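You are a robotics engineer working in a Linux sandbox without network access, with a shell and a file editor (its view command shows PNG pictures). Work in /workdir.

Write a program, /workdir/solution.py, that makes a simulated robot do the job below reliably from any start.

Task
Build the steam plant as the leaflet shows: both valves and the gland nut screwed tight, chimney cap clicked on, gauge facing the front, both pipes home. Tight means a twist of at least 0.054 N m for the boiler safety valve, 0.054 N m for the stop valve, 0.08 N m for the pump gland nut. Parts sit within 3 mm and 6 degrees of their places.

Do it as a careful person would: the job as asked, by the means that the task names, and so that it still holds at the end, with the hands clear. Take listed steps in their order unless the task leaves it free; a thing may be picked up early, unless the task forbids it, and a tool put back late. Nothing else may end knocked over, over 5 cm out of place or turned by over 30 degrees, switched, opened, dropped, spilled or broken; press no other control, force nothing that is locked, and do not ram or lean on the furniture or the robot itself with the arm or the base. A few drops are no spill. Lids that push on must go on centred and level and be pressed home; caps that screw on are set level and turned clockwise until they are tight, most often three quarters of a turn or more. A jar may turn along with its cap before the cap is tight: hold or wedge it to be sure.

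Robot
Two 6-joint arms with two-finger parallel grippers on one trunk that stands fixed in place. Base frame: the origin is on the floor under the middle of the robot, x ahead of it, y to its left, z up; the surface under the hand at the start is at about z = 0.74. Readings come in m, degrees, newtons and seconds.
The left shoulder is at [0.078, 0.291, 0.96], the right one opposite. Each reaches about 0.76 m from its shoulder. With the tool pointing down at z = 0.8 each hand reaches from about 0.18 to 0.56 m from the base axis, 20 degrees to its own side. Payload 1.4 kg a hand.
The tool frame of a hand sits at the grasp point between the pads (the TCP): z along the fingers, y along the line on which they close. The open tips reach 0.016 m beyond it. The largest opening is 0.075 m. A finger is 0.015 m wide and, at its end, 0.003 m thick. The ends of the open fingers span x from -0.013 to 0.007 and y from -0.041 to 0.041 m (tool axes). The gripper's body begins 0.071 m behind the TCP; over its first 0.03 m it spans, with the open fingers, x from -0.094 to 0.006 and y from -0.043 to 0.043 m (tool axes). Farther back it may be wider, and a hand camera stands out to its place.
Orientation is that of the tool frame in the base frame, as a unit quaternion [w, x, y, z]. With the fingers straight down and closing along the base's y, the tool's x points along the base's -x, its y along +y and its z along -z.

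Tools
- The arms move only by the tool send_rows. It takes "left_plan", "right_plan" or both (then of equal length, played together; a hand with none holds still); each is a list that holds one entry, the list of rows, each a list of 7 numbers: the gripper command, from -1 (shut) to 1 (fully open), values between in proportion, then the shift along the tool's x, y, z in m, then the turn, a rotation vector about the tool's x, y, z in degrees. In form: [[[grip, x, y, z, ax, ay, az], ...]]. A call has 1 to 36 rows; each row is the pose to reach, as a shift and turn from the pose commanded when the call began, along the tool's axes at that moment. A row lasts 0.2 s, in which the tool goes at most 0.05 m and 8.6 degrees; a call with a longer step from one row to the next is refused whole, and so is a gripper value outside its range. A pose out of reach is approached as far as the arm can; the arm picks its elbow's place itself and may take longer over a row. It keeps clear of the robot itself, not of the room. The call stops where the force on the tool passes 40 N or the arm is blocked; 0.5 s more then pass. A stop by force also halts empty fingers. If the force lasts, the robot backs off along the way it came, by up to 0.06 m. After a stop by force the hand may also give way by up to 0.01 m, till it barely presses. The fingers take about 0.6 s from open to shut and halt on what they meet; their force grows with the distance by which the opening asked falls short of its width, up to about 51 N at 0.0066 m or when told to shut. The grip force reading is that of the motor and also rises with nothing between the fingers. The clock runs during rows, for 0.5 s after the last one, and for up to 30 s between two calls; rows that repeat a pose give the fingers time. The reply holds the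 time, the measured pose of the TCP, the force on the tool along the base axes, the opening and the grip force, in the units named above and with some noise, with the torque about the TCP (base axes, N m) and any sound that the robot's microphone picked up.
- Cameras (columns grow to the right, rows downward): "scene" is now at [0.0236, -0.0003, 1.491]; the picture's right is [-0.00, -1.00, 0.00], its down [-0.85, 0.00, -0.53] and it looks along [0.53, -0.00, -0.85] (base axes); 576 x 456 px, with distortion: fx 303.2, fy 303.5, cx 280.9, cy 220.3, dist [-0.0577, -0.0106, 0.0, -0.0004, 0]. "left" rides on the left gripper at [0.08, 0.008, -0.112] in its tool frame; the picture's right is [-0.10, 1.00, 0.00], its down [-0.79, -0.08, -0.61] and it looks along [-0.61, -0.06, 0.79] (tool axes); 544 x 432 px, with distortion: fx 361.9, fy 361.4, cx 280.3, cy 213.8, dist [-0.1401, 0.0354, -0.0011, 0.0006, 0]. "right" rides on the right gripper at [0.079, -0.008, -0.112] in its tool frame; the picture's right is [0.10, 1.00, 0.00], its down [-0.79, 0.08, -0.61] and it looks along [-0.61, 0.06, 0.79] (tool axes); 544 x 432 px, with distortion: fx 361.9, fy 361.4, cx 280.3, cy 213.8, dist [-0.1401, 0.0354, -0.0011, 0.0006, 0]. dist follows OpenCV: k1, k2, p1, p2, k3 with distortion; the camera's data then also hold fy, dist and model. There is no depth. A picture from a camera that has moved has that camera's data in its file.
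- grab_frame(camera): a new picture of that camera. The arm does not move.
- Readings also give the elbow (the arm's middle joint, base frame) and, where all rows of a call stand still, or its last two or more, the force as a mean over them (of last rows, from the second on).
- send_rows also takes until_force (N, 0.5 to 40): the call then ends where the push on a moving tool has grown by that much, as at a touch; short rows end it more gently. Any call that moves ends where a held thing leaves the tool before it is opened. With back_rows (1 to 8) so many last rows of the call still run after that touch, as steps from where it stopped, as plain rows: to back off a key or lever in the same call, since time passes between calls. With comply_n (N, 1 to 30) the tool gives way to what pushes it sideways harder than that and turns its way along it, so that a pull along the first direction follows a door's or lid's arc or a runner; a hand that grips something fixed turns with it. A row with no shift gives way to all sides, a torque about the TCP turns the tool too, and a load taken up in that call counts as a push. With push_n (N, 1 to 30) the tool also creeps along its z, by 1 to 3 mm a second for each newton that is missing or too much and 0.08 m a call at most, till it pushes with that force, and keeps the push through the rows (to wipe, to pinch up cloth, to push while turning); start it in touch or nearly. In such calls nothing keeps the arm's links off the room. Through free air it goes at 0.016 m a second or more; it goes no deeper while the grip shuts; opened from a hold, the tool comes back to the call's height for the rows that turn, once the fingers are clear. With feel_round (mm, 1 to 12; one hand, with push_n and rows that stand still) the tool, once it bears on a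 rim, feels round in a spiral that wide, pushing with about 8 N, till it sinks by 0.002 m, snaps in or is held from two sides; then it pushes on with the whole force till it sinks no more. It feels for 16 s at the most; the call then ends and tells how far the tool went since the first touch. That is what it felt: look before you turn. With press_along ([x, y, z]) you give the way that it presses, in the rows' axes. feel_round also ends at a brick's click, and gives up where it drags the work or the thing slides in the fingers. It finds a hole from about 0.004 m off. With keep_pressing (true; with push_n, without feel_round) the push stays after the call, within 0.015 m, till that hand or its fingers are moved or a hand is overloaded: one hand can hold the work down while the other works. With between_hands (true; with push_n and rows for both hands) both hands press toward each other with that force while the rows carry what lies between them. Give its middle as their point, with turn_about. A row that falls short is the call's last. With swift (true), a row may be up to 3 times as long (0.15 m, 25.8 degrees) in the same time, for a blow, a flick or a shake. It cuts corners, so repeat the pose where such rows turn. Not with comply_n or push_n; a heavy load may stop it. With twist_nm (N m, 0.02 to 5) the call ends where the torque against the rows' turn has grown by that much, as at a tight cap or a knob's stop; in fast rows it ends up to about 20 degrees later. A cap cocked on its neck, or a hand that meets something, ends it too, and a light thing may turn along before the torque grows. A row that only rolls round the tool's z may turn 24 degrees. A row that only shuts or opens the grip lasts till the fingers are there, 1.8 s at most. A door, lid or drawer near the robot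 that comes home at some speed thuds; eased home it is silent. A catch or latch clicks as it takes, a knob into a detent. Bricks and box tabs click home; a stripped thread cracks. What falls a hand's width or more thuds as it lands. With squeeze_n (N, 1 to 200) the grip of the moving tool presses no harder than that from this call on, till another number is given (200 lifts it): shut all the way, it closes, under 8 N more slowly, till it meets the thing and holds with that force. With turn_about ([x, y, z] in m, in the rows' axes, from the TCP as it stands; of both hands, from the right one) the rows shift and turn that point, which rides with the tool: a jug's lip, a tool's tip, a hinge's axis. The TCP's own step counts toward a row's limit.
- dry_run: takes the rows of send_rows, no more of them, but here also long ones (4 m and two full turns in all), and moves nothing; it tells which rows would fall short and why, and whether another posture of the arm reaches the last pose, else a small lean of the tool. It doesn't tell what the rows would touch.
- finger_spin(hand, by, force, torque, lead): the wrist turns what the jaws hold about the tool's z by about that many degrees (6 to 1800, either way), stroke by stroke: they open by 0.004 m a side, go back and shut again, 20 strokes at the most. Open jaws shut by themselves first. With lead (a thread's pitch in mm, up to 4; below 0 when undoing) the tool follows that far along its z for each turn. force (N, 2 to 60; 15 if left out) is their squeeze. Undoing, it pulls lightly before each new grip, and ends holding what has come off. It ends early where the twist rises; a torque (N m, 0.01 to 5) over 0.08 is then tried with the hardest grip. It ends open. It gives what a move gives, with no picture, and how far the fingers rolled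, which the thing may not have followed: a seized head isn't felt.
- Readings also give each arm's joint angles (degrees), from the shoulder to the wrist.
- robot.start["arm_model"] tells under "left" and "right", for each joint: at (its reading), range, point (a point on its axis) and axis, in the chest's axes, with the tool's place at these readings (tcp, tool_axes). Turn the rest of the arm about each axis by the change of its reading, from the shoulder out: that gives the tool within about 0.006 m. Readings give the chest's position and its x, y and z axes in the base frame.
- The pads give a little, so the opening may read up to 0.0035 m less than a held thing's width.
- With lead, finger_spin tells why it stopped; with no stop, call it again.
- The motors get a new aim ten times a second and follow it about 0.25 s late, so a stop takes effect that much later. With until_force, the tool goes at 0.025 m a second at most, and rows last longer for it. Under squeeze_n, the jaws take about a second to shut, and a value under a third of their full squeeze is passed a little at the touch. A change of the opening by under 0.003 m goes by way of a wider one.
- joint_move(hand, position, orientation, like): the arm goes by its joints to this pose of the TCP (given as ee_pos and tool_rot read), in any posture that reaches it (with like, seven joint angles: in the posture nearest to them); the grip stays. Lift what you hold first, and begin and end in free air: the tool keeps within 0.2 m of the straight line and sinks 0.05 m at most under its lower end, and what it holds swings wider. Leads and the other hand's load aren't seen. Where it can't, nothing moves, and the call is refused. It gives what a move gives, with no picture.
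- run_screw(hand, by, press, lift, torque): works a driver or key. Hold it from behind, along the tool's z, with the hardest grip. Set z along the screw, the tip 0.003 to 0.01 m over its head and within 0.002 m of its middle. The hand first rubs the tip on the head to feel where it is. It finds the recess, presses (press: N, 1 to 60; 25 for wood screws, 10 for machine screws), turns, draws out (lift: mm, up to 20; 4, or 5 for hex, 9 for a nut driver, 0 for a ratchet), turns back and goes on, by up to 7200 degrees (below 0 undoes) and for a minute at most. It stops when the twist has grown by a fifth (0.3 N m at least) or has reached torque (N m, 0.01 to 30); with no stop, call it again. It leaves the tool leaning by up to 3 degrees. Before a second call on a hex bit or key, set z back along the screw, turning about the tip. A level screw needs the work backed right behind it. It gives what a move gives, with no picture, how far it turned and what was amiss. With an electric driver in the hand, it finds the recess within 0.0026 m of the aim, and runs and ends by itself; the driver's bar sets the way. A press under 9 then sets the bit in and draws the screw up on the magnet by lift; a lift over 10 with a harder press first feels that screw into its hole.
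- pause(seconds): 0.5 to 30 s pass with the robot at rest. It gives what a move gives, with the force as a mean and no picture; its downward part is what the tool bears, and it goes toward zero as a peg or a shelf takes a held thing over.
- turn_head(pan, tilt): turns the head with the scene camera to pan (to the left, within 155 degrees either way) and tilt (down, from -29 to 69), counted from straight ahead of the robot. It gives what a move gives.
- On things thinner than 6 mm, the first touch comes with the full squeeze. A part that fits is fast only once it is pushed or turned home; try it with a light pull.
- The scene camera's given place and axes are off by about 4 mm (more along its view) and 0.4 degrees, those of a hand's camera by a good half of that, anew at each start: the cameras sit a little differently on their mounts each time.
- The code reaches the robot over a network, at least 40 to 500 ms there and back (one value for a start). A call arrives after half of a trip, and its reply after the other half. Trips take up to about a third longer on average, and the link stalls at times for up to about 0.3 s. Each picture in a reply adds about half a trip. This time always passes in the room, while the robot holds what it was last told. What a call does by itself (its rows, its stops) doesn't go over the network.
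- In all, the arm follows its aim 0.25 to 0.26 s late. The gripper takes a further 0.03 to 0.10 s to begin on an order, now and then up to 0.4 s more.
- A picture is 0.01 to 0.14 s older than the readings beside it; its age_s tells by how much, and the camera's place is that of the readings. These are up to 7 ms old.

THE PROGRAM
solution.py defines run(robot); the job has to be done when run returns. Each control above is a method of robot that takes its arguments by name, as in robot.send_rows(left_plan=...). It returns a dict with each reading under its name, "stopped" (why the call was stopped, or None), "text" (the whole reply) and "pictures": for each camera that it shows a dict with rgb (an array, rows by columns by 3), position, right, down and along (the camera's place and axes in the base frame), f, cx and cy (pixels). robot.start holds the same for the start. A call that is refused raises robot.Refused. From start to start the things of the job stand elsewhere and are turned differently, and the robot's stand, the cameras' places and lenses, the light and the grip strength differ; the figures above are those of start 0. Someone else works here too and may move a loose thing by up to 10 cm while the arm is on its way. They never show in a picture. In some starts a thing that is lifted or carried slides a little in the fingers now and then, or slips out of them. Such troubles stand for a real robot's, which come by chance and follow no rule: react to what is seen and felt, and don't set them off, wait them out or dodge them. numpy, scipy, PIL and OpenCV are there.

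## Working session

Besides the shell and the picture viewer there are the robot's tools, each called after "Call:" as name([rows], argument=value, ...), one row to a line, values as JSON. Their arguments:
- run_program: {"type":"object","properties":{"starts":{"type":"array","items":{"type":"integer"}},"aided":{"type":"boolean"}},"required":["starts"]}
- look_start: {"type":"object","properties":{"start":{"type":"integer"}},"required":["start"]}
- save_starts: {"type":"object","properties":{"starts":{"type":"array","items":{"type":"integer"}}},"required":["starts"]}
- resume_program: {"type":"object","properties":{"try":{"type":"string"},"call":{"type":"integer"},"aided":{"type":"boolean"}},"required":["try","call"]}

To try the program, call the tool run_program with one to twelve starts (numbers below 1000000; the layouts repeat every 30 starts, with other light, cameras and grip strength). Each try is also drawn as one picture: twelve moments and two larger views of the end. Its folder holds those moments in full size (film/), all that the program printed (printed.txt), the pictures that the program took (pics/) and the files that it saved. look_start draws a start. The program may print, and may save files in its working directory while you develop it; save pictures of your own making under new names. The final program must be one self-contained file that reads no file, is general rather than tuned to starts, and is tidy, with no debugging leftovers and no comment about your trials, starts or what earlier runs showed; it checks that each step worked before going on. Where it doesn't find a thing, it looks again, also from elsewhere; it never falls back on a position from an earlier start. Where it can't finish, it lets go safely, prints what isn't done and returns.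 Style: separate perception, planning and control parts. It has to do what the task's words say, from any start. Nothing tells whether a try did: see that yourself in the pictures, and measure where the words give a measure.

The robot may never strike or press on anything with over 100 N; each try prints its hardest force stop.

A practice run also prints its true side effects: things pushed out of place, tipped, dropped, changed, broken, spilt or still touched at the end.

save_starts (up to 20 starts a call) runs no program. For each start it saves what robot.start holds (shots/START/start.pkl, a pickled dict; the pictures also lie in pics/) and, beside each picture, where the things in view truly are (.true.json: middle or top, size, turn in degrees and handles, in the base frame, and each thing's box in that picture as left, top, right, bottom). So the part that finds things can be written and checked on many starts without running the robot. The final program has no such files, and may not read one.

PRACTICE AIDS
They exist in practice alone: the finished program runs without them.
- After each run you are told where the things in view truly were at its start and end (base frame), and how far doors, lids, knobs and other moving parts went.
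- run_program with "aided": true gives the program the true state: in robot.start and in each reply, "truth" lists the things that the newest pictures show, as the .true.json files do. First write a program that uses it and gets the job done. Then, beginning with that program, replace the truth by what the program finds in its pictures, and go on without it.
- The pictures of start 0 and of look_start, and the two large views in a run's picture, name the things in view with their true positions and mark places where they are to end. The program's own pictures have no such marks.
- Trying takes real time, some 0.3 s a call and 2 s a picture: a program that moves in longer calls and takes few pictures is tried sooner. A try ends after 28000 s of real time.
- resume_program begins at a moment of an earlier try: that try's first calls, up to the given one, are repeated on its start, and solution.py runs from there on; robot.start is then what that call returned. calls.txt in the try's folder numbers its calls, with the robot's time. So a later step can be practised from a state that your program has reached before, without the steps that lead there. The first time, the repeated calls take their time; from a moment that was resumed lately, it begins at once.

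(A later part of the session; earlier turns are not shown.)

```bash
cd /workdir; cat src/50_job.py; cat dev/harness.py; cat dev/stub.txt; cat dev/build.py
```

```text
# =============================================================================
# The job
# =============================================================================

MOST_LEGS, MOST_DEAD_ENDS = 14, 3


def first_look(rig):
    """Parks the arms out of the head's sight and finds the board."""
    for hand in rig.hands:
        hand.find_mount()
        hand.travel([posture(hand, PARK)], opening=0)
    for pan, tilt in (0, 54), (10, 46), (-10, 62):
        scene = Scene.from_overview(rig.overview(pan, tilt))
        if scene:
            return scene
    raise Trouble("the bedplate was not found")


@contextlib.contextmanager
def tolerated():
    """Reports trouble in a step that the job can go on without."""
    try:
        yield
    except Trouble as trouble:
        print(f"trouble: {trouble}")


class Builder:
    """Fits the parts in the leaflet's order, and gets over what goes wrong on the way."""

    def __init__(self, rig):
        self.rig, self.scene = rig, first_look(rig)
        self.pilot = Pilot(rig, self.scene)
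        self.watcher = Watcher(self.pilot)

    def router(self, kind, barred=()):
        return Router(self.scene, self.rig.hands, kind, barred)

    def carry_out(self, kind, leg, barred):
        """Makes a transfer. If it fails, the hand draws back and the grasp is barred."""
        transfer = Transfer(self.watcher, kind, leg)
        try:
            transfer.run()
        except Trouble as trouble:
            if transfer.attempted is not None:
                barred.append((leg.hand, transfer.attempted))
            with tolerated():
                transfer.abandon(isinstance(trouble, Lost))
            raise

    def lay_down(self):
        """Empties the hands onto the board."""
        for body in [hand.load for hand in self.rig.hands if hand.load]:
            kind, barred = KINDS[body.name], []
            for _ in range(3):
                leg = body.parent and self.router(kind, barred).way_down(body)
                with tolerated():
                    if leg:
                        self.carry_out(kind, leg, barred)

    def stage(self, kind):
        """Moves a part aside early if the plant will stand in the way when its turn comes."""
        body, future = self.scene.parts.get(kind.name), self.scene.foreseen(kind)
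        late = body and Router(future, self.rig.hands, kind).first_leg(future.parts[kind.name])
        if body and (not late or late.cost > 3 * TRANSFER_COST):
            early = self.router(kind).first_leg(body, future)
            if early and (not late or early.cost < late.cost - 1.5):
                with tolerated():
                    self.carry_out(kind, early, [])
                self.lay_down()

    def next_leg(self, kind, barred, lost):
        if lost:
            self.lay_down()
            self.watcher.find_again(kind)
        if self.scene.is_seated(kind):
            return None
        leg = self.router(kind, barred).first_leg(self.scene.parts[kind.name])
        if leg is None:
            raise Lost(f"there is no way to take the {kind.name} to its seat")
        return leg

    def fit(self, kind):
        """Brings one part to its seat, in as many transfers as it takes."""
        barred, lost, dead_ends = [], kind.name not in self.scene.parts, 0
        for _ in range(MOST_LEGS):
            leg = None
            try:
                leg = self.next_leg(kind, barred, lost)
                lost = False
                if leg:
                    self.carry_out(kind, leg, barred)
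            except Trouble as trouble:
                print(f"trouble: {trouble}")
                lost, dead_ends = lost or isinstance(trouble, (Lost, Unseen)), dead_ends + (leg is None)
            if self.scene.is_seated(kind):
                return
            if dead_ends == MOST_DEAD_ENDS:
                break
        raise Trouble(f"the {kind.name} could not be fitted")

    def prepare(self):
        self.watcher.find_parts(list(KINDS), self.watcher.survey())
        for kind in KINDS.values():
            self.stage(kind)

    def build(self):
        self.prepare()
        for kind in KINDS.values():
            self.fit(kind)

    def finish(self):
        """Lets go, looks the plant over, draws the arms back and returns the parts that are not fitted."""
        self.lay_down()
        self.watcher.review()
        if all(name in TOPMOST for name in self.missing()):
            with tolerated():
                for name in self.missing():
                    self.fit(KINDS[name])
            self.lay_down()
        for hand in self.rig.hands:
            with tolerated():
                self.pilot.park(hand)
        return self.missing()

    def missing(self):
        return [name for name, kind in KINDS.items() if not self.scene.is_seated(kind)]


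def run(robot):
    missing = list(KINDS)
    with tolerated():
        builder = Builder(Rig(robot))
        with tolerated():
            builder.build()
        missing = builder.finish()
    print(f"not fitted: {', '.join(missing)}" if missing else "the steam plant is built")
"""dev harness: logging, checkpoints, annotated crops"""
import re,os,sys,time,pickle,glob,traceback
os.environ['OPENBLAS_NUM_THREADS']='1'
from viz import *
import S
TN={v.replace('_',' ').replace('nut','gland nut'):k for k,v in NAMES.items()}
class Dev:
    def __init__(s,robot,n=0):
        s._r=robot; s.start=robot.start; s.Refused=robot.Refused; s.n=n; s.truth={}; s.f=open('log.txt','w'); s.T=None; s.ims=[]; s.t0=time.time(); s.sim=0; s.wait=0; s.pics=0
        os.makedirs('m',exist_ok=True); s._up(robot.start); G['dev']=s
    def _up(s,r):
        for t in r.get('truth',[]): s.truth[t['name']]=t
    def log(s,*a): print(re.sub(' +',' ',' '.join(map(str,(f'[{s.n}]',*a,G.pop('looks',''))))).replace('[ ','[').replace(' ]',']'),file=s.f,flush=True)
    def __getattr__(s,name):
        if name.startswith('_'): raise AttributeError(name)
        def f(**k):
            t=time.time(); r=getattr(s._r,name)(**k); s.wait+=time.time()-t; s._up(r); s.n+=1; s.sim=r.get('t',s.sim); s.pics+=name=='grab_frame'
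            if name!='grab_frame':
                extra=[l for l in r['text'].split('\n') if not l.startswith(('stops so far','t:','left_','right_','chest','head pan','left joints','right joints'))]
                if extra: s.log('TEXT',extra)
            return r
        return f
    def stats(s): return f'calls {s.n} pics {s.pics} sim {s.sim:.0f}s real {time.time()-s.t0:.0f}s waiting {s.wait:.0f}s cpu {time.process_time():.0f}s'
    def checkpoint(s,B,**k):
        r,v=B.rig.robot,B.watcher.sights; B.rig.robot=None; B.watcher.sights={}; pickle.dump((B,k),open(f'm/ck{s.n}.pkl','wb')); B.rig.robot=r; B.watcher.sights=v
    def flush(s,tag):
        if s.ims: cv2.imwrite(f'm/{tag}.jpg',sheet(s.ims,min(6,len(s.ims)))); s.ims=[]
G={}
def resume(robot,folder,n):
    B,k=pickle.load(open(f'/workdir/runs/{folder}/m/ck{n}.pkl','rb')); B.rig.robot=Dev(robot,n); G.update(k); G['scene']=B.scene; return B
def log(*a): G['dev'].log(*a)
def crop_view(v,body,extra=(),label='',size=260):
    sc=G['scene']; outs=[Outline(v,b,sc.bodies(),spacing=3) for b in (body,*extra)]
    G['dev'].ims.append(draw(v,outs,body.middle,body.shape.radius*1.2+.012,size,label=f"{G['dev'].n} {label}"))
def wrap_method(cls,name,after=None,before=None):
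    old=getattr(cls,name)
    def f(self,*a,**k):
        if before: before(self,*a,**k)
        try: r=old(self,*a,**k)
        except Trouble as e:
            log('TROUBLE in',name,e); raise
        if after: after(self,r,*a,**k)
        return r
    setattr(cls,name,f)
_read=Hand.read
def read(h,reply):
    h.force=np.array(reply.get(h.side+'_mean force',reply[h.side+'_contact_force'])); h.torque=np.array(reply[h.side+'_torque']); _read(h,reply)
Hand.read=read
def state(h):
    T=G.get('T'); o=f'{h.side[0]} gap {h.opening*1e3:.1f} F{h.force.round(0)} '
    if T is not None and T.hand is h:
        if h.load:
            g=T.target; w=h.load.world
            o+=f' off{((w-g)[:3,3]*1e3).round(1)} rot{(rotation_vector(w[:3,:3]@g[:3,:3].T)/DEG).round(1)}'
        else: o+=f' tcp-part{((h.pose-T.respin(T.body.world,h.pose@inverse(T.leg.pick))@T.leg.pick)[:3,3]*1e3).round(1)}'
    return o
wrap_method(Hand,'send',lambda h,r,aims,*a,**k: log(len(aims),state(h)))
wrap_method(Hand,'reset_aim',before=lambda h: log('NOTE reset',sys._getframe(2).f_code.co_name,((h.aim-h.lead-h.angles)/DEG).round(0)))
def _t(T,r,*a,**k):
    G['T']=T; G['scene']=T.scene; z=(T.station.place@T.leg.put)[:3,2]; y=(T.body.world@T.leg.pick)[:3,2]
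    log('=== LEG',T.kind.name,T.hand.side,'final' if T.station.final else T.station.place[:3,3],f'pick {np.arccos(-y[2])/DEG:.0f}@{heading(y)/DEG:.0f} put {np.arccos(-z[2])/DEG:.0f}@{heading(z)/DEG:.0f} width {T.leg.width*1e3:.0f}')
wrap_method(Transfer,'__init__',_t)
_look=Watcher.look
def look(self,hand):
    G['scene']=self.scene; p=hand.pose.copy(); v=_look(self,hand); G.setdefault('views',[]).append(v); del G['views'][:-4]
    G['looks']=G.get('looks','')+(f" {hand.side[0]}{((hand.pose-p)[:3,3]*1e3).round(1)}" if abs(hand.pose-p).max()>0 else ' UNREGISTERED'); return v
Watcher.look=look
_sight=Watcher.sight
def sight(self,hand,body,*a,**k):
    p=body.middle
    try: return _sight(self,hand,body,*a,**k)
    finally: log('sight',body.name,f'q {body.quality:.2f} moved',((body.middle-p)*1e3).round(1)); crop_view(G['views'][-1],body,label=f'sight {body.quality:.2f}')
Watcher.sight=sight
_measure=Watcher.measure
def measure(self,hand,observer,base=None,*a,**k):
    b=hand.load; p=b.local.copy(); pb=base.world.copy() if base else None; vs=_measure(self,hand,observer,base,*a,**k); d=b.local@inverse(p)
    log('measure',b.name,f'q {b.quality:.2f} in hand',(d[:3,3]*1e3).round(1),(rotation_vector(d[:3,:3])/DEG).round(1),'base',(twist_between(pb,base.world)*np.repeat([1e3,1/DEG],3)).round(1) if base else '',[round(Outline(v,base,self.scene.bodies()).support(),2) for v in vs] if base else '',state(hand),truth(b.name))
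    for v in vs: crop_view(v,b,[base] if base else [],f'{b.quality:.2f}')
    return vs
Watcher.measure=measure
_fih=Watcher.find_in_hand
def find_in_hand(self,body,views,slack):
    p=body.local.copy(); _fih(self,body,views,slack); q=edge_support(Outline(v,body,self.scene.bodies()) for v in views)
    if (q<.6 or abs(p-body.local)[:3,3].max()>.004) and G.setdefault('nd',0)<12:
        G['nd']+=1; keep=[v.learn for v in views]
        for v in views: v.learn=None; v.forget()
        pickle.dump((self.scene,body,views,slack,p),open(f"m/hand{G['dev'].n}.pkl",'wb'))
        for v,l in zip(views,keep): v.learn=l
Watcher.find_in_hand=find_in_hand
def truth(name):
    t=G['dev'].truth.get(TN[name]); return t and f"TRUE {t['centre']} yaw {t['yaw']} tilt {t.get('tilt')} z {t['foot_top_z']}"
START=int(os.getcwd().split('start')[-1]) if '_start' in os.getcwd() else None
_seated=Watcher.shows_seated
def shows_seated(self,kind,views):
    r=_seated(self,kind,views); b=self.scene.parts[kind.name]; base=self.scene.base_of(kind)
    log('CONFIRM',kind.name,r,f'q {b.quality:.2f} base q',[round(Outline(v,base,self.scene.bodies()).support(),2) for v in views],(twist_between(self.scene.seat_like(kind,b.world),b.world)*np.repeat([1e3,1/DEG],3)).round(1),truth(kind.name))
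    for v in views: crop_view(v,b,[],f'confirm {b.quality:.2f}')
    return r
Watcher.shows_seated=shows_seated
_run=Transfer.run
def t_run(T):
    if G.get('B'): G['dev'].checkpoint(G['B'],T=T)
    try: _run(T)
    except Trouble as e: log('TROUBLE',e,truth(T.kind.name)); raise
    finally: G['dev'].flush(f"{G['dev'].n}_{T.kind.name.replace(' ','_')}"); log('END',G['dev'].stats())
Transfer.run=t_run
def _stroke(T,r,length,gap,force):
    h=T.hand; log(f'stroke {length/DEG:.0f} gap {gap*1e3:.2f} torque',h.torque,'lag',((h.aim-h.lead-h.angles)/DEG).round(2))
wrap_method(Transfer,'stroke',_stroke)
_send=Hand.send
def send(h,aims,*a,**k):
    q,aim=h.angles,h.aim
    try: return _send(h,aims,*a,**k)
    finally: G.setdefault('raw',[]).append((G['dev'].n,h.side,sys._getframe(1).f_code.co_name,bool(h.load),q,aim,h.lead.copy(),h.aim,h.angles,h.force,h.torque))
Hand.send=send
wrap_method(Watcher,'find_again',lambda W,r,k: log('FOUND',k.name,W.scene.parts[k.name].middle*1e3,f'q {W.scene.parts[k.name].quality:.2f}',truth(k.name)))
def guarded(f):
    def run(robot):
        try: f(robot)
        except Exception: log(traceback.format_exc()); print(traceback.format_exc()[-600:])
        G['dev'].flush('last'); print(G['dev'].stats())
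    return run

S.print=lambda *a: log('NOTE',*a)
def full(robot,names=None):
    D=Dev(robot); failed=[]
    try:
        B=Builder(Rig(D)); G['scene']=B.scene; G['B']=B
        B.watcher.find_parts(list(KINDS),B.watcher.survey())
        pickle.dump((B.scene,[h.model for h in B.rig.hands]),open(f'/tmp/scene{START%30}.pkl','wb'))
        log('NOTE found',{n:round(b.quality,2) for n,b in B.scene.parts.items() if b.quality<.75},'missing',[n for n in KINDS if n not in B.scene.parts])
        kinds=[KINDS[n] for n in names or KINDS]
        for k in kinds: B.stage(k)
        for k in kinds:
            if k.base in failed or k.name=='lid' and 'strainer' in failed or k.name=='ram' and 'gland nut' in failed: failed.append(k.name); continue
            try: B.fit(k)
            except Trouble: failed.append(k.name); B.lay_down()
        log('NOTE missing',B.finish())
    except Exception: log(traceback.format_exc()); print(traceback.format_exc()[-400:])
    D.flush('last'); D.checkpoint(B); pickle.dump(G.get('raw'),open('raw.pkl','wb')); log('NOTE failed',failed,D.stats()); print('failed',failed,D.stats())
import sys; sys.path.insert(0,'/workdir/dev')
from harness import *
run=full
import glob,sys
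def source(skip=()):
    return '\n'.join(open(f).read().rstrip('\n')+'\n' for f in sorted(glob.glob('/workdir/src/*.py')))
if __name__=='__main__':
    open('/workdir/dev/S.py','w').write(source())
    if len(sys.argv)>1: open('/workdir/solution.py','w').write(source())
```

```bash
cd /workdir; cat src/34_route.py; cat src/36_sight.py
```

```text
# =============================================================================
# Planning: grasps, and routes from grasp to grasp
# =============================================================================

WIDEST = 75 * MM
JAW_PLAY = 6 * MM
SHALLOWEST = 13
BACK_OFF = 30 * MM
HOVER = 14 * MM
SPINS, PITCHES = np.arange(0, 360, 15), np.arange(-180, 180, 10)
ROOM_COST = (np.inf, 3.0, 1.2, 0.4, 0.1, 0.0)
TRANSFER_COST, BARRED_COST, BRUSH_COST = 3.0, 5.0, 6.0
FIRST_STROKE = 45 * DEG


def open_for(width, play=JAW_PLAY):
    return np.minimum(width + 2 * play, WIDEST)


def levelled(place):
    """A round part's pose, spun about its axis till its y is level."""
    return place @ turn(UP, heading(place[2, :2]))


class Grasps:
    """The tool's poses on a part. Those of one family hold it alike, as it is round."""

    def __init__(self, kind):
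        poses, rows, families = [], [], {}
        skin = thinned(kind.shape.skin, 3 * MM)
        for grip in kind.grips:
            frame = pose(basis(grip.axis), np.array(grip.at) * MM)
            depths = np.linspace(grip.depth, SHALLOWEST, 3 if grip.depth < 9 else 2)
            for spin, pitch, depth in itertools.product(grip.spins or SPINS, PITCHES, depths):
                tool = frame @ pose(tool_rotation(spin * DEG, pitch * DEG)) @ shift(-grip.front * MM, 0, -depth * MM)
                if self.fits(carry(inverse(tool), skin), grip.width * MM):
                    key = (id(grip), pitch, depth, spin * (kind.symmetry != ROUND))
                    poses.append(tool)
                    rows.append((grip.width * MM, grip.cost + 0.2 * (depth - grip.depth),
                                 families.setdefault(key, len(families))))
        self.poses, (self.width, self.cost, self.family) = np.array(poses), np.array(rows).T

    def add_held(self, kind, tool, width):
        """Adds the grasp in which a hand now holds the part, as a family of its own."""
        spins = SPINS * DEG if kind.symmetry == ROUND else [0]
        self.poses = np.vstack([self.poses, [turn(UP, spin) @ tool for spin in spins]])
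        self.width, self.cost, self.family = (
            np.r_[column, np.full(len(spins), value)] for column, value in (
                (self.width, width), (self.cost, 3.0), (self.family, self.family.max() + 1)))

    @staticmethod
    def fits(points, width):
        """Whether the jaws close on the part and nothing else of it is in the gripper's way."""
        x, y, z = points[:, 0] / MM, abs(points[:, 1]) / MM, points[:, 2] / MM
        back = np.interp(z, (-55, -13, 16), (-63, -31, -9))
        outer = open_for(width) / 2 / MM + np.interp(z, (-55, -13, 16), (26, 9, 5))
        finger = (z < 17.5) & (x > back) & (x < 9) & (y > width / 2 / MM + 1.2) & (y < outer)
        return not (finger | (z < -58) & (x < 12)).any()


@dataclass
class Station:
    """A pose where a part may be picked or put; it is entered from lift above."""
    place: np.ndarray
    lift: float = 15 * MM
    entry: float = 0.0
    cost: float = 0.0
    final: bool = False
    stroke: float = 0.0
    play: float = JAW_PLAY
    prices: np.ndarray = None
    checked: bool = False


@dataclass
class Leg:
    """One transfer: a hand, the tool's poses on the part at either end, and where the part goes."""
    hand: object
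    pick: np.ndarray
    put: np.ndarray
    width: float
    origin: Station
    station: Station
    cost: float


def posture_cost(model, angles, tools):
    leeway = model.leeway(angles) / DEG
    cost = (2 * (1 - leeway / 16).clip(0) ** 2 + (angles[..., 4] / (55 * DEG)) ** 2
            + 0.5 * (angles[..., 5] / (100 * DEG)) ** 2)
    return np.where((leeway > 3) & (stand_gap(model, tools) > STAND_GAP), cost, np.inf)


def crowding(space, model, tools, cloud):
    """What it costs that the gripper comes near things or the floor, and the wrist near tall things."""
    margin, height = space.measure(tools, cloud)
    gap = space.forearm_gap(model, model.solve(tools, exact=False))
    return (np.take(ROOM_COST, np.searchsorted(MARGINS, margin))
            + np.select([height > 0.8 * MM, height > -0.5 * MM], [0, BRUSH_COST], np.inf)
            + np.where(gap > 2 * MM, np.interp(gap / MM, (5, 10, 15, 25), (BRUSH_COST, 2, 0.7, 0)), np.inf))


class Router:
    """Finds the cheapest chain of transfers that takes a part to its seat."""

    def __init__(self, scene, hands, kind, barred=()):
        self.scene, self.hands, self.kind, self.barred = scene, hands, kind, barred
        self.grasps = Grasps(kind)

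    def seats(self, scene):
        kind, shy = self.kind, self.kind.shy * MM
        return [Station(scene.seat_of(kind) @ shift(z=shy) @ twin, kind.rim - shy + HOVER, kind.entry * MM,
                        final=True, stroke=FIRST_STROKE * (kind.thread > 0), play=kind.play * MM)
                for twin in kind.twins]

    def stopovers(self, body, space):
        """Where the part could be put down to be gripped anew: free spots of the board, or its holder."""
        kind, scene = self.kind, self.scene
        rests = resting_poses(kind)
        stations, attitudes = [], turned_poses(kind, rests[0], 30 * DEG) * kind.stands
        if (body.world[2, 2] < 0.7 or body.parent and not kind.stands) and len(rests) > 1:
            lying = [rest for rest in rests if abs(rest[2, 2]) < 0.7] or rests[1:]
            nearest = max(lying, key=lambda rest: rest[2, :3] @ body.world[2, :3])
            attitudes += turned_poses(kind, nearest, 30 * DEG)
        if kind.name in HOLDERS_ON_BOARD and not kind.stands:
            depth = (CUP if kind.name == "ram" else HOLDER).high[2] - 3 * MM
            headings = np.arange(0, 360, 180 if kind.symmetry == 2 else 15 if kind.symmetry else 360)
            stations += [Station(scene.in_holder(kind.name) @ turn(UP, angle * DEG), depth + HOVER,
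                                 depth, cost=1.5) for angle in headings]
        if kind.stands and 0.9 < body.world[2, 2] < 0.99:
            axis = body.world[:3, 2]
            leaning = align(axis, unit(axis + 0.5 * UP)) @ body.world[:3, :3]
            leaning = pose(leaning, -UP * (kind.shape.hull @ leaning[2]).min())
            attitudes += [turn(UP, yaw) @ leaning for yaw in np.arange(0, 360, 30) * DEG]
        for spot, cost in self.free_spots(space):
            stations += [Station(shift(*spot) @ attitude, cost=cost + 2 * (attitude[2, 2] < 0.999))
                         for attitude in attitudes]
        return stations

    def free_spots(self, space):
        reach = np.ptp(self.kind.shape.hull, axis=0)[:2 if self.kind.stands else 3].max() / 2
        grid = np.array(list(itertools.product(np.arange(-34, 35), np.arange(-14, 15), [0.9]))) * 0.01
        spots = carry(self.scene.board.world, grid)
        spots = spots[(self.scene.inset(spots, self.scene.board) > reach + 8 * MM)
                      & (self.scene.inset(spots, self.scene.bedplate) < -reach - 8 * MM)]
        things = np.vstack([carry(body.world, body.shape.skin[::4]) for body in space.things])
        free = cKDTree(things[:, :2]).query(spots[:, :2])[0] - reach
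        chosen = []
        while free.max() > 12 * MM and len(chosen) < 14:
            best = np.argmax(free.clip(max=0.045) - 0.1 * spots[:, 0] * (free > 12 * MM) + (free > 12 * MM))
            chosen.append((spots[best], 30 * max(0.04 - free[best], 0)))
            free[np.linalg.norm(spots - spots[best], axis=1) < 0.07] = 0
        return chosen

    def price(self, station):
        """The cost of each grasp at a station for each hand, as far as the arm's reach decides."""
        tools = station.place @ self.grasps.poses
        lean = np.arccos(-tools[:, 2, 2].clip(-1, 1))
        station.prices = np.full((len(self.hands), len(tools)), np.inf)
        for hand, prices in zip(self.hands, station.prices):
            index = np.flatnonzero((lean < 92 * DEG) & (tools[:, 2, 3] + 0.2 * tools[:, 2, 0] > 0.6))
            prices[index] = self.grasps.cost[index] / 2 + station.cost / 2 + (
                (lean[index] / (50 * DEG)) ** 2 * (1 if station.entry else 0.3))
            for moved in self.sweep(station, tools):
                index = index[np.isfinite(prices[index])]
                angles = hand.model.solve(moved[index], exact=False)
                prices[index] += posture_cost(hand.model, angles, moved[index]) / 3
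        for hand, tool in self.barred:
            alike = ((tools[:, :3, :3] * tool[:3, :3]).sum((1, 2)) > 2.8) & (
                np.linalg.norm(tools[:, :3, 3] - tool[:3, 3], axis=1) < 25 * MM)
            station.prices[self.hands.index(hand), alike] += BARRED_COST

    @staticmethod
    def sweep(station, tools):
        poses = [tools, tools @ shift(z=-BACK_OFF), shift(z=station.lift) @ tools]
        if station.stroke:
            poses.append(turn(UP, -station.stroke, station.place[:3, 3]) @ tools)
        return poses

    def check(self, station, space):
        """Adds to a station's prices what the things around it cost."""
        tools = station.place @ self.grasps.poses
        for (hand, prices), width in itertools.product(zip(self.hands, station.prices),
                                                       np.unique(self.grasps.width)):
            cloud = gripper_cloud(hand.model, open_for(width, station.play))
            worst = np.zeros(len(tools))
            for moved in self.sweep(station, tools)[::-1]:
                index = np.flatnonzero(np.isfinite(prices + worst) & (self.grasps.width == width))
                worst[index] = np.maximum(worst[index], crowding(space, hand.model, moved[index], cloud))
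            prices += worst
        station.checked = True

    def cheapest(self, stations, direct=True):
        """The cheapest chain from the first station to a seat, as (hand, family, station) steps."""
        order = np.argsort(self.grasps.family, kind="stable")
        starts = np.flatnonzero(np.diff(self.grasps.family[order], prepend=-1))
        prices = np.array([np.minimum.reduceat(station.prices[:, order], starts, axis=1).ravel()
                           for station in stations])
        value = np.array([0 if station.final else np.inf for station in stations])
        for _ in range(4):
            onward = prices[1:] + value[1:, None] + TRANSFER_COST
            value = np.minimum(value, (prices + onward.min(0)).min(1))
        options = onward if direct else np.where(value[1:, None] > 0, onward, np.inf)
        cost, chain, here = (prices[0] + options.min(0)).min(), [], 0
        while np.isfinite(cost) and not stations[here].final and len(chain) < 4:
            choice = np.argmin(prices[here] + options.min(0))
            here, options = 1 + options[:, choice].argmin(), onward
            chain.append((*divmod(choice, len(starts)), stations[here]))
        return cost, chain

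    def origin(self, body, space):
        """The station that a route starts from; a held part has only the grasp that it is in."""
        holder = next((hand for hand in self.hands if hand.load is body), None)
        if holder:
            self.grasps.add_held(self.kind, inverse(body.local), holder.load_width)
            held = np.outer([hand is holder for hand in self.hands], self.grasps.family == self.grasps.family[-1])
            return Station(body.world, prices=np.where(held, 0, np.inf))
        if self.kind.symmetry == ROUND:
            body.local = levelled(body.local)
        for play in [self.kind.play * MM] if self.scene.near_seat(body) else [JAW_PLAY, 0.6 * JAW_PLAY]:
            station = Station(body.world, self.scene.lift_for(body), cost=2.0 * (play < JAW_PLAY), play=play)
            self.price(station)
            self.check(station, space)
            if station.prices.min() < BRUSH_COST:
                break
        return station

    def leg(self, origin, hand, family, station, cost=0.0):
        pick, put = (np.argmin(end.prices[hand] + np.where(self.grasps.family == family, 0, np.inf))
                     for end in (origin, station))
        return Leg(self.hands[hand], self.grasps.poses[pick], self.grasps.poses[put],
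                   self.grasps.width[pick], origin, station, cost)

    def first_leg(self, body, future=None):
        """The first transfer of the cheapest route, or None if there is no route.

        With a future scene, the route leads to a stopover now and to the seat only then."""
        space = Space(self.scene, [body])
        stations = [self.origin(body, space)] + self.seats(future or self.scene)
        if future:
            space = Space(self.scene, [body], future.seated)
        for station in stations[1:]:
            self.price(station)
            self.check(station, Space(future, [future.parts[body.name]]) if future else space)
        cost, chain = self.cheapest(stations, not future)
        if cost > 2.4 * TRANSFER_COST and not self.scene.is_captive(body):
            for station in self.stopovers(body, space):
                self.price(station)
                stations.append(station)
            cost, chain = self.cheapest(stations, not future)
            while any(not station.checked for _, _, station in chain):
                for _, _, station in chain:
                    if not station.checked:
                        self.check(station, space)
                cost, chain = self.cheapest(stations, not future)
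        return self.leg(stations[0], *chain[0], cost) if chain else None

    def way_down(self, body):
        """The transfer that lays a held part on the board just as it is held, or None."""
        space, rot = Space(self.scene, [body]), body.world[:3, :3]
        origin, centred = self.origin(body, space), pose(rot, -rot @ body.shape.middle)
        stations = [Station(self.scene.set_down(body.shape, shift(*spot) @ turn(UP, yaw) @ centred), cost=cost)
                    for spot, cost in self.free_spots(space) for yaw in np.arange(0, 360, 45) * DEG]
        for station in stations:
            self.price(station)
            station.prices += origin.prices
        while stations and np.isfinite((best := min(stations, key=lambda s: s.prices.min())).prices.min()):
            if best.checked:
                return self.leg(origin, best.prices.min(1).argmin(), self.grasps.family[-1], best)
            self.check(best, space)
        return None

# =============================================================================
# Planning: where to look from
# =============================================================================

LINK = Shape(20 * MM, 20 * MM).rod(WHITE, 42, -40, 300).done()
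SIGHT = unit([0, -0.14, 1])
GAZES = np.array([tool_rotation(*np.array(angles) * DEG) for angles in itertools.product(
    range(-60, 61, 15), range(-20, 71, 10), range(-90, 91, 30))])
DISTANCES = (0.19, 0.22, 0.26, 0.31, 0.38, 0.46)


def gripper_bodies(tool, opening):
    bodies = [Body("palm", PALM, np.eye(4), tool)]
    for side in (1, -1):
        place = shift(y=side * opening / 2)
        bodies += [Body("finger", FINGERS[side], place, tool),
                   Body("slider", SLIDERS[side], place, tool)]
    return bodies


def arm_bodies(model, angles, opening):
    """The gripper, its camera and the long links."""
    tool, places, _ = model.chain(angles)
    links = [Body("link", LINK, pose(basis(b - a), a)) for a, b in zip(places[1:3], places[2:4])]
    return gripper_bodies(Frame(tool), opening) + links + [Body("camera", CAMERA, tool @ model.mount)]


def viewpoints(model, target):
    """Motor angles and camera poses from which a hand's camera looks at a point."""
    rots = rotation(UP * heading(target - model.base[:3, 3])) @ GAZES
    tools = np.tile(np.eye(4), (len(DISTANCES), len(rots), 1, 1))
    tools[..., :3, :3] = rots
    tools[..., :3, 3] = [target - rots @ carry(model.mount, SIGHT * distance) for distance in DISTANCES]
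    tools = tools.reshape(-1, 4, 4)
    return model.solve(tools), tools


def plan_view(space, hand, marks, hiding, other_model, other_path, eyes=(), slope=30 * DEG):
    """Motor angles for a hand to see the marks from, across the other eyes' sight, or None."""
    model, target = hand.model, marks.mean(0)
    angles, tools = viewpoints(model, target)
    sights = (tools @ model.mount)[:, :3, 3] - target
    cost = (0.5 * posture_cost(model, angles, tools) + 12 * np.linalg.norm(sights, axis=1)
            + ((np.arcsin(unit(sights)[:, 2]) - slope) / (25 * DEG)) ** 2
            + 0.3 * abs(angles - hand.angles).max(1))
    for eye in eyes:
        cost += 0.6 / (np.sin(angle_between(sights, eye - target)) ** 2 + 0.02)
    order = np.argsort(cost)[:np.isfinite(cost).sum()]
    for other_angles in other_path:
        order = order[arm_gap(model, angles[order], other_model, other_angles) > ARM_GAP + 10 * MM]
    order = order[space.forearm_gap(model, angles[order]) > 15 * MM][:900]
    order = order[space.room(tools[order], gripper_cloud(model, WIDEST)) > 11 * MM]
    best, least = None, np.inf
    for i in order[:60]:
        if cost[i] < least:
            camera = Camera(hand.optics, tools[i] @ model.mount)
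            seen = camera.sees(marks, hiding + gripper_bodies(Frame(tools[i]), WIDEST)).mean()
            if seen > 0.2 and cost[i] + 6 * (1 - seen) < least:
                best, least = angles[i], cost[i] + 6 * (1 - seen)
    return best
```

```bash
cd /workdir; cat src/26_scene.py; cat src/24_colour.py; cat src/16_kinds.py
```

```text
# =============================================================================
# Perception: the scene
# =============================================================================

TABLE_HEIGHT = 0.74
BOARD_TOP = TABLE_HEIGHT + 9 * MM
BOARD, BEDPLATE, LEAFLET = board_shape(), bedplate_shape(), leaflet_shape()
HOLDER, CUP = holder_shape(), cup_shape()
BEDPLATE_ON_BOARD = shift(0.3 * MM, 35.5 * MM, 9 * MM)
LEAFLET_BY_BOARD = shift(y=0.23)
HOLDERS_ON_BOARD = {"gauge": [(-64.6, -99.6)], "wide pipe": [(-8.7, -99.8), (39.4, -99.8)],
                    "narrow pipe": [(93.4, -99.8), (127.5, -99.8)], "safety valve": [(-200, -30.5)],
                    "ram": [(190.5, 115.3)]}


def find_bedplate(view):
    """The pose of the red patch that is most like the bedplate in size."""
    red, green, blue = np.moveaxis(np.float32(view.image), 2, 0)
    mask = np.uint8((red > 1.9 * green) & (red > 1.6 * blue) & (red > 30))
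    mask = cv2.morphologyEx(mask, cv2.MORPH_OPEN, np.ones((3, 3)))
    size, level = (BEDPLATE.high - BEDPLATE.low)[:2], BOARD_TOP + 7 * MM
    best, least = None, 0.08
    for contour in cv2.findContours(mask, cv2.RETR_EXTERNAL, cv2.CHAIN_APPROX_NONE)[0]:
        corners = np.float32(view.on_level(contour[:, 0], level)[:, :2])
        centre, sides, angle = cv2.minAreaRect(corners)
        miss = abs(np.sort(sides)[::-1] - size).sum()
        if miss < least:
            yaw = (angle * DEG + (np.pi / 2 if sides[0] < sides[1] else 0)) % np.pi - np.pi
            best, least = pose(rotation(UP * yaw), (*centre, BOARD_TOP)), miss
    return best


class Scene:
    """The board with what is fixed to it, the leaflet, and the parts as last seen."""

    def __init__(self, bedplate_pose):
        self.board = Body("board", BOARD, bedplate_pose @ inverse(BEDPLATE_ON_BOARD))
        self.bedplate = Body("bedplate", BEDPLATE, BEDPLATE_ON_BOARD, self.board)
        self.leaflet = Body("leaflet", LEAFLET, LEAFLET_BY_BOARD, self.board)
        self.holders = [Body("holder", CUP if name == "ram" else HOLDER,
                             shift(x * MM, y * MM, 9 * MM), self.board)
                        for name, places in HOLDERS_ON_BOARD.items() for x, y in places]
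        self.table = None
        self.parts, self.seated, self.fastened = {}, [], set()

    @classmethod
    def from_overview(cls, view):
        place = find_bedplate(view)
        if place is None:
            return None
        scene = cls(place)
        scene.board.loosen(information([0.02, 0.02, 1e-5], [1e-5, 1e-5, 5 * DEG]))
        pairs = [(view, scene.board), (view, scene.bedplate)]
        outlines, _ = fit(pairs, [view, scene.board])
        if outlines[pairs[1]].support() < 0.4:
            return None
        scene.find_leaflet(view)
        scene.find_table(view)
        return scene

    def find_leaflet(self, view):
        """Slides the leaflet's outline over the picture, at a few headings, and fits the best."""
        trials = []
        for yaw in np.arange(-12, 13, 3) * DEG:
            self.leaflet.local = LEAFLET_BY_BOARD @ turn(UP, yaw)
            outline = Outline(view, self.leaflet)
            score = outline.slide(50, 2)
            foot = self.leaflet.world[:3, 3]
            step = view.on_level(view.project(foot) + best_shift(score), TABLE_HEIGHT)[0] - foot
            trials.append((score.max(), inverse(self.board.world) @ shift(*step) @ self.leaflet.world))
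        self.leaflet.local = max(trials, key=lambda trial: trial[0])[1]
        self.leaflet.loosen(information([0.02, 0.02, 1e-5], [1e-5, 1e-5, 3 * DEG]))
        fit([(view, self.leaflet)], [self.leaflet], spreads=(3, 2, 1))
        view.forget()

    def find_table(self, view):
        """The outline of the wooden top around the board."""
        wood = likelihood(tones(view.image) - self.mat_tone(view), *TONES[TABLE]) > 30
        wood = cv2.morphologyEx(np.uint8(wood), cv2.MORPH_OPEN, np.ones((5, 5)))
        places = [carry(self.board.world, BOARD.hull * 1.2)]
        for contour in cv2.findContours(wood, cv2.RETR_EXTERNAL, cv2.CHAIN_APPROX_SIMPLE)[0]:
            rim = view.on_level(contour[:, 0], TABLE_HEIGHT)
            if self.inset(rim, self.board).max() > -0.05:
                places.append(rim)
        self.table = ConvexHull(np.vstack(places)[:, :2]).equations

    def off_table(self, places):
        """How far beyond the table's rim the places lie."""
        return (places[..., :2] @ self.table[:, :2].T + self.table[:, 2]).max(-1)

    def table_pixels(self, view):
        """The mask of pixels that have the table behind them."""
        pixels = np.stack(np.meshgrid(*(np.arange(4, size, 8) for size in view.size)), -1)
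        mask = self.off_table(view.on_level(pixels.reshape(-1, 2), TABLE_HEIGHT)) < 0
        return cv2.resize(np.uint8(mask.reshape(pixels.shape[:2])), tuple(view.size))

    def mat_tone(self, view):
        """The board's colour in a picture, by which the other colours are judged."""
        spots = carry(self.board.world, BOARD.skin[BOARD.skin_normal[:, 2] > 0.9])
        spots = spots[view.sees(spots, [self.bedplate])]
        if len(spots) < 15:
            return tones(USUAL_MAT)
        return tones(np.median(view.sample(view.project(spots)[None])[0], 0))

    def ground(self, places, ramp=1e-4):
        """The height of the table, the board or the bedplate under places."""
        height = np.full(places.shape[:-1], TABLE_HEIGHT)
        for body, thickness in (self.board, 9 * MM), (self.bedplate, 8 * MM):
            height += thickness * np.clip(0.5 + self.inset(places, body) / ramp, 0, 1)
        return height

    def in_holder(self, name):
        """The pose of a part that stands in the holder made for it."""
        middle = np.mean(HOLDERS_ON_BOARD[name], 0) * MM
        return self.board.world @ shift(*middle, 12 * MM)

    def base_of(self, kind):
        return self.bedplate if kind.base == "bedplate" else self.parts[kind.base]

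    def seat_of(self, kind):
        return self.base_of(kind).world @ kind.seat_pose

    def seat_like(self, kind, place):
        """Of the poses that put a part on its seat, the one nearest to a place."""
        seat = self.seat_of(kind)
        if kind.symmetry == ROUND:
            return spun_like(seat, place)
        return max((seat @ twin for twin in kind.twins), key=lambda twin: twin[:3, 0] @ place[:3, 0])

    def near_seat(self, body):
        kind = KINDS[body.name]
        if kind.base in KINDS and not self.is_seated(KINDS[kind.base]):
            return False
        offset = (body.world - self.seat_of(kind))[:3, 3]
        return np.hypot(*offset[:2]) < 10 * MM and offset[2] > -5 * MM

    def is_captive(self, body):
        """Whether a part may have caught on its thread or catch, and must not be lifted."""
        kind = KINDS[body.name]
        return (kind.is_fastener and body.parent is None and self.near_seat(body) and body.world[2, 2] > 0.99
                and (body.world - self.seat_of(kind))[2, 3] < (kind.entry - 1.5) * MM)

    def is_fast(self, kind):
        return not kind.is_fastener or kind.name in self.fastened

    def is_seated(self, kind):
        return self.parts.get(kind.name) in self.seated

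    def attach(self, kind):
        """Notes that a part is on its seat."""
        body = self.parts[kind.name]
        body.parent, body.local = self.base_of(kind), kind.seat_pose
        self.seated.append(body)

    def detach(self, body):
        """Notes that a part stands where it is by itself."""
        body.local, body.parent = body.world, None
        if body in self.seated:
            self.seated.remove(body)

    def foreseen(self, kind):
        """The scene as it will be when a part's turn comes."""
        scene = copy.copy(self)
        scene.parts, scene.seated = {name: copy.copy(body) for name, body in self.parts.items()}, []
        for earlier in itertools.takewhile(lambda other: other is not kind, KINDS.values()):
            scene.parts[earlier.name] = Body(earlier.name, earlier.shape, np.eye(4))
            scene.attach(earlier)
        return scene

    def holder_under(self, point):
        return next((holder for holder in self.holders
                     if np.linalg.norm((point - holder.middle)[:2]) < 7 * MM), None)

    def lift_for(self, body):
        """How far a part must rise to come free of where it rests."""
        if self.near_seat(body):
            return 15 * MM + KINDS[body.name].rim
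        points = carry(body.world, body.shape.hull)
        holder = self.holder_under(points[points[:, 2].argmin()])
        return 15 * MM + (holder.shape.high[2] if holder else 0)

    def set_down(self, shape, place):
        """A pose raised or lowered till the part rests on the ground or in a holder."""
        points = carry(place, shape.skin if place[2, 2] < 0.999 else shape.hull)
        lowest = points[points[:, 2].argmin()]
        if self.holder_under(lowest):
            return shift(z=BOARD_TOP + 3 * MM - lowest[2]) @ place
        return shift(z=(self.ground(points) - points[:, 2]).max()) @ place

    def imbalance(self, shape, place):
        """How far a part's centre lies beside what it rests on, or would if it leant a little."""
        points = carry(place, shape.skin)
        heights, places = points[:, 2] - self.ground(points), np.float32(points[:, :2] / MM)
        lowest = heights.argmin()
        if self.holder_under(points[lowest]):
            return 0.0
        resting = (heights - heights[lowest]) / MM < 1.5 + 0.08 * np.linalg.norm(places - places[lowest], axis=1)
        return max(-cv2.pointPolygonTest(cv2.convexHull(places[resting]), places.mean(0).tolist(), True), 0) * MM

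    @staticmethod
    def inset(places, body):
        """How far inside a plate's rim the places lie."""
        local = (places[..., :2] - body.world[:2, 3]) @ body.world[:2, :2]
        return (body.shape.high[:2] - abs(local)).min(-1)

    @property
    def fixtures(self):
        return [self.board, self.bedplate] + self.holders

    def bodies(self, without=()):
        return [body for body in self.fixtures + list(self.parts.values()) if body not in without]

    def landmarks(self, view):
        return [(view, body) for body in self.fixtures + self.seated if view.may_show(body)]

    def register(self, view):
        """Finds the camera's true pose from the landmarks. Returns whether they bear it out."""
        pairs, others = self.landmarks(view), self.bodies()
        before = np.linalg.inv(view.info)
        doubt = view.focal[0] * np.sqrt(np.diag(before)[[3, 4]].max() + np.diag(before)[:2].max() / 0.1)
        if doubt > 3:
            self.aim_roughly(view, pairs, int(min(4 * doubt, MAP_MARGIN)))
        spreads = (6, 4, 2, 1, 0.7) if doubt > 3 else (2.5, 1, 0.7)
        outlines, (after,) = fit(pairs, [view], others, spreads)
        counts = np.array([len(outline) for outline in outlines.values()])
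        correction = twist_between(view.prior, view.local)
        good = (counts.sum() > 60 and correction @ view.info @ correction < 45
                and np.average([o.support() for o in outlines.values()], weights=counts) > 0.4)
        if good:
            view.learn(before, correction, after)
            view.loosen(np.linalg.inv(after))
        else:
            view.local = view.prior.copy()
        return good

    def aim_roughly(self, view, pairs, reach):
        """Turns the camera by the shift of the picture that best lays the edges onto it."""
        outlines = [Outline(*pair, self.bodies(), spacing=3) for pair in pairs]
        scores = [outline.slide(reach, 3) for outline in outlines if len(outline)]
        if scores:
            right, down = best_shift(sum(scores)) / view.focal
            view.local = view.local @ pose(rotation([down, -right, 0]))
        view.forget()

# =============================================================================
# Perception: what the colours of a picture speak for
# =============================================================================

# Brightness, redness and yellowness as logarithms, taken against the board's colour:
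# for each material their means, spreads and correlations.
TONES = {
    BRASS: ((-0.26, 0.20, 0.47), (0.24, 0.06, 0.15), (-0.5, -0.5, 0.7)),
    COPPER: ((-0.37, 0.39, 0.26), (0.26, 0.14, 0.11), (-0.6, -0.6, 0.8)),
    BRONZE: ((-0.58, 0.36, 0.37), (0.19, 0.09, 0.10), (-0.6, -0.6, 0.85)),
    LAGGING: ((-0.96, 0.50, 0.34), (0.18, 0.08, 0.10), (-0.3, 0.2, 0.1)),
    BLACK: ((-1.20, 0.07, 0.00), (0.26, 0.06, 0.08), (0.0, 0.1, 0.7)),
    STEEL: ((0.04, 0.09, -0.02), (0.26, 0.07, 0.08), (-0.5, -0.5, 0.5)),
    MESH: ((-0.50, 0.08, 0.01), (0.15, 0.06, 0.06), (-0.2, -0.2, 0.8)),
    WHITE: ((0.22, 0.08, 0.01), (0.14, 0.03, 0.06), (0.0, 0.0, 0.7)),
    RED: ((-0.59, 0.88, 0.07), (0.17, 0.23, 0.06), (-0.6, -0.5, -0.1)),
    ENAMEL: ((-0.67, 0.82, 0.00), (0.11, 0.15, 0.03), (-0.2, -0.3, 0.0)),
    MAT: ((-0.03, 0.00, 0.00), (0.12, 0.03, 0.03), (-0.6, -0.7, 0.8)),
    TABLE: ((0.08, 0.17, 0.18), (0.11, 0.03, 0.03), (-0.5, -0.4, 0.7)),
}
SURROUNDINGS = ((-0.02, 0, 0), (0.09, 0.02, 0.02), (-0.3, -0.3, 0.4))
TONE_AXES = np.float32([[1 / 3, 1 / 3, 1 / 3], [1, -1, 0], [0, 1, -1]]).T
PART_MATERIALS = range(RED + 1)
ODDS_SCALE = 50
USUAL_MAT = (145.0, 148.0, 128.0)


def tones(colours):
    return np.log(np.float32(colours) + 10) @ TONE_AXES


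def likelihood(tone, mean, spread, links):
    """A heavy-tailed density of tones."""
    ab, ac, bc = links
    root = np.linalg.cholesky(np.array([[1, ab, ac], [ab, 1, bc], [ac, bc, 1]]) * np.outer(spread, spread))
    white = (tone - np.float32(mean)) @ np.float32(np.linalg.inv(root).T)
    return (1 + dot(white, white) / 5) ** -4 / np.float32(np.diag(root).prod())


def cover(mask, view, body):
    """Blanks a body's convex outline in a mask."""
    points = carry(inverse(view.world) @ body.world, body.shape.skin)
    points = points[points[:, 2] > 0.02]
    if len(points) > 2:
        outline = cv2.convexHull(np.int32(view.pixels(points).clip(-3000, 3000)))
        cv2.fillConvexPoly(mask, outline, 0)
        cv2.polylines(mask, [outline], True, 0, 5)


def colour_evidence(view, scene):
    """For each pixel and material, the log odds that a part of that material shows there."""
    mat = scene.mat_tone(view)
    tone = tones(view.image) - mat
    window = 2 * int(0.07 * view.focal[0] / (view.world[2, 3] - TABLE_HEIGHT)) + 1
    around = tones(cv2.medianBlur(view.image, min(window, 151))) - mat
    ground = likelihood(tone - around, *SURROUNDINGS) + 0.3 * sum(
        likelihood(tone, *TONES[material]) for material in (MAT, TABLE))
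    plate, paper = np.ones((2,) + tone.shape[:2], np.uint8)
    cover(plate, view, scene.bedplate)
    cover(paper, view, scene.leaflet)
    ground += likelihood(tone, *TONES[ENAMEL]) * (1 - plate)
    odds = np.stack([likelihood(tone, *TONES[material]) for material in PART_MATERIALS], -1)
    any_part = odds.mean(-1, keepdims=True) + 0.05
    odds = (odds + 0.08 * any_part) / (0.25 * ground[..., None] + 0.4 * any_part)
    for grey in STEEL, MESH, WHITE:
        odds[paper == 0, grey] = odds[paper == 0, grey].clip(max=0.4)
    return np.int8(np.log(odds).clip(-2, 2) * ODDS_SCALE)


def open_pixels(view, bodies):
    """The mask of pixels that neither the robot nor one of the bodies takes up."""
    mask = np.ones(view.size[::-1], np.uint8)
    for body in view.screens + bodies:
        cover(mask, view, body)
    return mask

# =============================================================================
# The plant: its parts, where they sit and where they may be gripped
# =============================================================================

ROUND = 0


@dataclass
class Grip:
    """A section that the jaws may close on, across its axis (mm, degrees).

    Its middle lies at front along the tool's x and at depth along its z. A spin of 0 closes
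    along the part's y, one of 90 along its x; without spins, any will do."""
    at: tuple
    width: float
    depth: float
    spins: tuple = None
    axis: tuple = (0, 0, 1)
    cost: float = 0.0
    front: float = -2.0


@dataclass
class Kind:
    """A part: it sits on its base at seat, and is engaged over the last entry mm of its way down.

    It is pressed home with so many newtons, or screwed down by thread mm to a twist in N m. In a
    well that many mm deep the jaws let go shy mm above the seat, and open by only play mm."""
    name: str
    shape: Shape
    symmetry: int
    base: str
    seat: tuple
    entry: float
    grips: list
    stands: bool = True
    press: float = 5.0
    clicks: bool = False
    thread: float = 0.0
    twist: float = 0.0
    well: float = 0.0
    shy: float = 0.0
    play: float = 6.0

    @property
    def seat_pose(self):
        return pose(at=np.array(self.seat) * MM)

    @property
    def rim(self):
        """The height over the seat from which the part is free to move aside."""
        return max(self.entry, self.well) * MM

    @property
    def is_fastener(self):
        return self.clicks or self.thread > 0

    @property
    def twins(self):
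        """The turns about its own axis that leave the part looking the same."""
        count = self.symmetry or 1
        return [turn(UP, 2 * np.pi * i / count) for i in range(count)]


ACROSS_X, ACROSS_Y = (90, 270), (0, 180)


def pipe_grips(half_span, top):
    return [Grip((0, 0, top - 2.9), 5.8, 6, axis=(1, 0, 0)),
            Grip((0, 0, top - 20), 2 * half_span + 5.8, 6, ACROSS_X, cost=0.5)]


KINDS = {kind.name: kind for kind in [
    Kind("burner", burner_shape(), ROUND, "bedplate", (-95.2, 0, 8), 7,
         [Grip((0, 0, 12.5), 33.8, 10)]),
    Kind("firebox", firebox_shape(), 2, "bedplate", (-95.2, 0, 8), 7,
         [Grip((0, 0, 30), 56.4, 3)]),
    Kind("boiler", boiler_shape(), 1, "firebox", (0, 0, 45.1), 6.9,
         [Grip((0, 0, 68), 56.2, 2), Grip((0, 0, 46), 56.2, 2)]),
    Kind("safety valve", safety_valve_shape(), ROUND, "boiler", (-19.4, 0, 90.8), 5.6,
         [Grip((0, 0, 23), 15.6, 9)], stands=False, thread=3, twist=0.054),
    Kind("stop valve", stop_valve_shape(), ROUND, "boiler", (19.6, 0, 89.9), 7.2,
         [Grip((0, 0, 25.5), 15.6, 9)], thread=3, twist=0.054),
    Kind("gauge", gauge_shape(), 1, "boiler", (0, -36.8, 67.4), 9.7,
         [Grip((0, 0, 39.4), 31, 7, ACROSS_X), Grip((0, 0, 42), 13.5, 7, ACROSS_Y),
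          Grip((0, 0, 39.4), 31, 10, axis=(0, 1, 0), cost=1.5), Grip((0, 0, 15), 11.6, 10, cost=2.5)],
         stands=False),
    Kind("chimney", chimney_shape(), ROUND, "boiler", (0, 0, 87.6), 12.2,
         [Grip((0, 0, 56), 18.2, 6)]),
    Kind("cap", cap_shape(), ROUND, "chimney", (0, 0, 66.9), 7.6,
         [Grip((0, 0, 12), 27.8, 10)], press=12, clicks=True),
    Kind("tank", tank_shape(), 1, "bedplate", (98.3, 0, 8), 7,
         [Grip((0, 0, 42), 49.6, 3), Grip((-7.4, 0, 42), 64.4, 3, ACROSS_X, cost=0.5)]),
    Kind("pump", pump_shape(), 2, "bedplate", (11.1, 0, 8), 7,
         [Grip((0, 0, 48), 53.4, 3, ACROSS_X), Grip((0, 0, 54), 18.8, 5, ACROSS_Y),
          Grip((20, 0, 52), 13.4, 10, cost=2.5), Grip((-20, 0, 52), 13.4, 10, cost=2.5)]),
    Kind("strainer", strainer_shape(), ROUND, "tank", (0, 0, 4), 12,
         [Grip((0, 0, 37), 18, 11), Grip((0, 0, 37), 18, 12, cost=1.0, front=2), Grip((0, 0, 26), 18, 6)],
         well=54, shy=8, play=1.8),
    Kind("gland nut", nut_shape(), ROUND, "pump", (0, 0, 65.8), 6.6,
         [Grip((0, 0, 12), 23.4, 10)], thread=3, twist=0.08),
    Kind("lid", lid_shape(), ROUND, "tank", (0, 0, 51.3), 6.9,
         [Grip((0, 0, 25), 13.8, 11)]),
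    Kind("ram", ram_shape(), ROUND, "pump", (0, 0, 30), 51.6,
         [Grip((0, 0, 76), 22.2, 8), Grip((0, 0, 56), 9.6, 10, cost=1.0)], stands=False),
    Kind("wide pipe", wide_pipe_shape(), 2, "bedplate", (-33.1, 0, 61), 8.7,
         pipe_grips(24.1, 59.7), stands=False),
    Kind("narrow pipe", narrow_pipe_shape(), 2, "bedplate", (48.25, 0, 60.5), 9,
         pipe_grips(17, 47.6), stands=False),
]}
ENCLOSED = ("burner", "strainer")
TOPMOST = ("gauge", "lid", "ram", "wide pipe", "narrow pipe")


def resting_poses(kind):
    """The ways the part may rest on a level floor at the origin, upright first."""
    shape = kind.shape
    centre = shape.skin.mean(0)
    hull = ConvexHull(shape.hull - centre)
    normals, heights = hull.equations[:, :3], -hull.equations[:, 3]
    around = np.arange(8) * np.pi / 4
    nudges = unit(np.c_[0.15 * np.cos(around), 0.15 * np.sin(around), np.ones(8)])
    downs = [-UP]
    for down in normals[np.argsort(heights)]:
        if kind.symmetry == ROUND:
            down = np.array([np.hypot(*down[:2]), 0, down[2]])
        if max(carry(twin, down) @ other for other in downs for twin in kind.twins) < 0.93:
            lifts = (hull.points @ basis(down) @ np.vstack([UP, nudges]).T).max(0)
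            if lifts[1:].min() > lifts[0] - 0.06 * MM:
                downs.append(down)
    poses = []
    for down in downs:
        rot = align(down, -UP)
        poses.append(pose(rot, np.r_[-(rot @ shape.middle)[:2], -(shape.hull @ rot[2]).min()]))
    return poses


def turned_poses(kind, rest, step):
    """A resting pose at all headings that differ."""
    order = 1 if abs(rest[2, 2]) < 0.99 else kind.symmetry
    headings = np.arange(0, 2 * np.pi / order - 1e-6, step) if order else [0]
    return [turn(UP, angle) @ rest for angle in headings]
```

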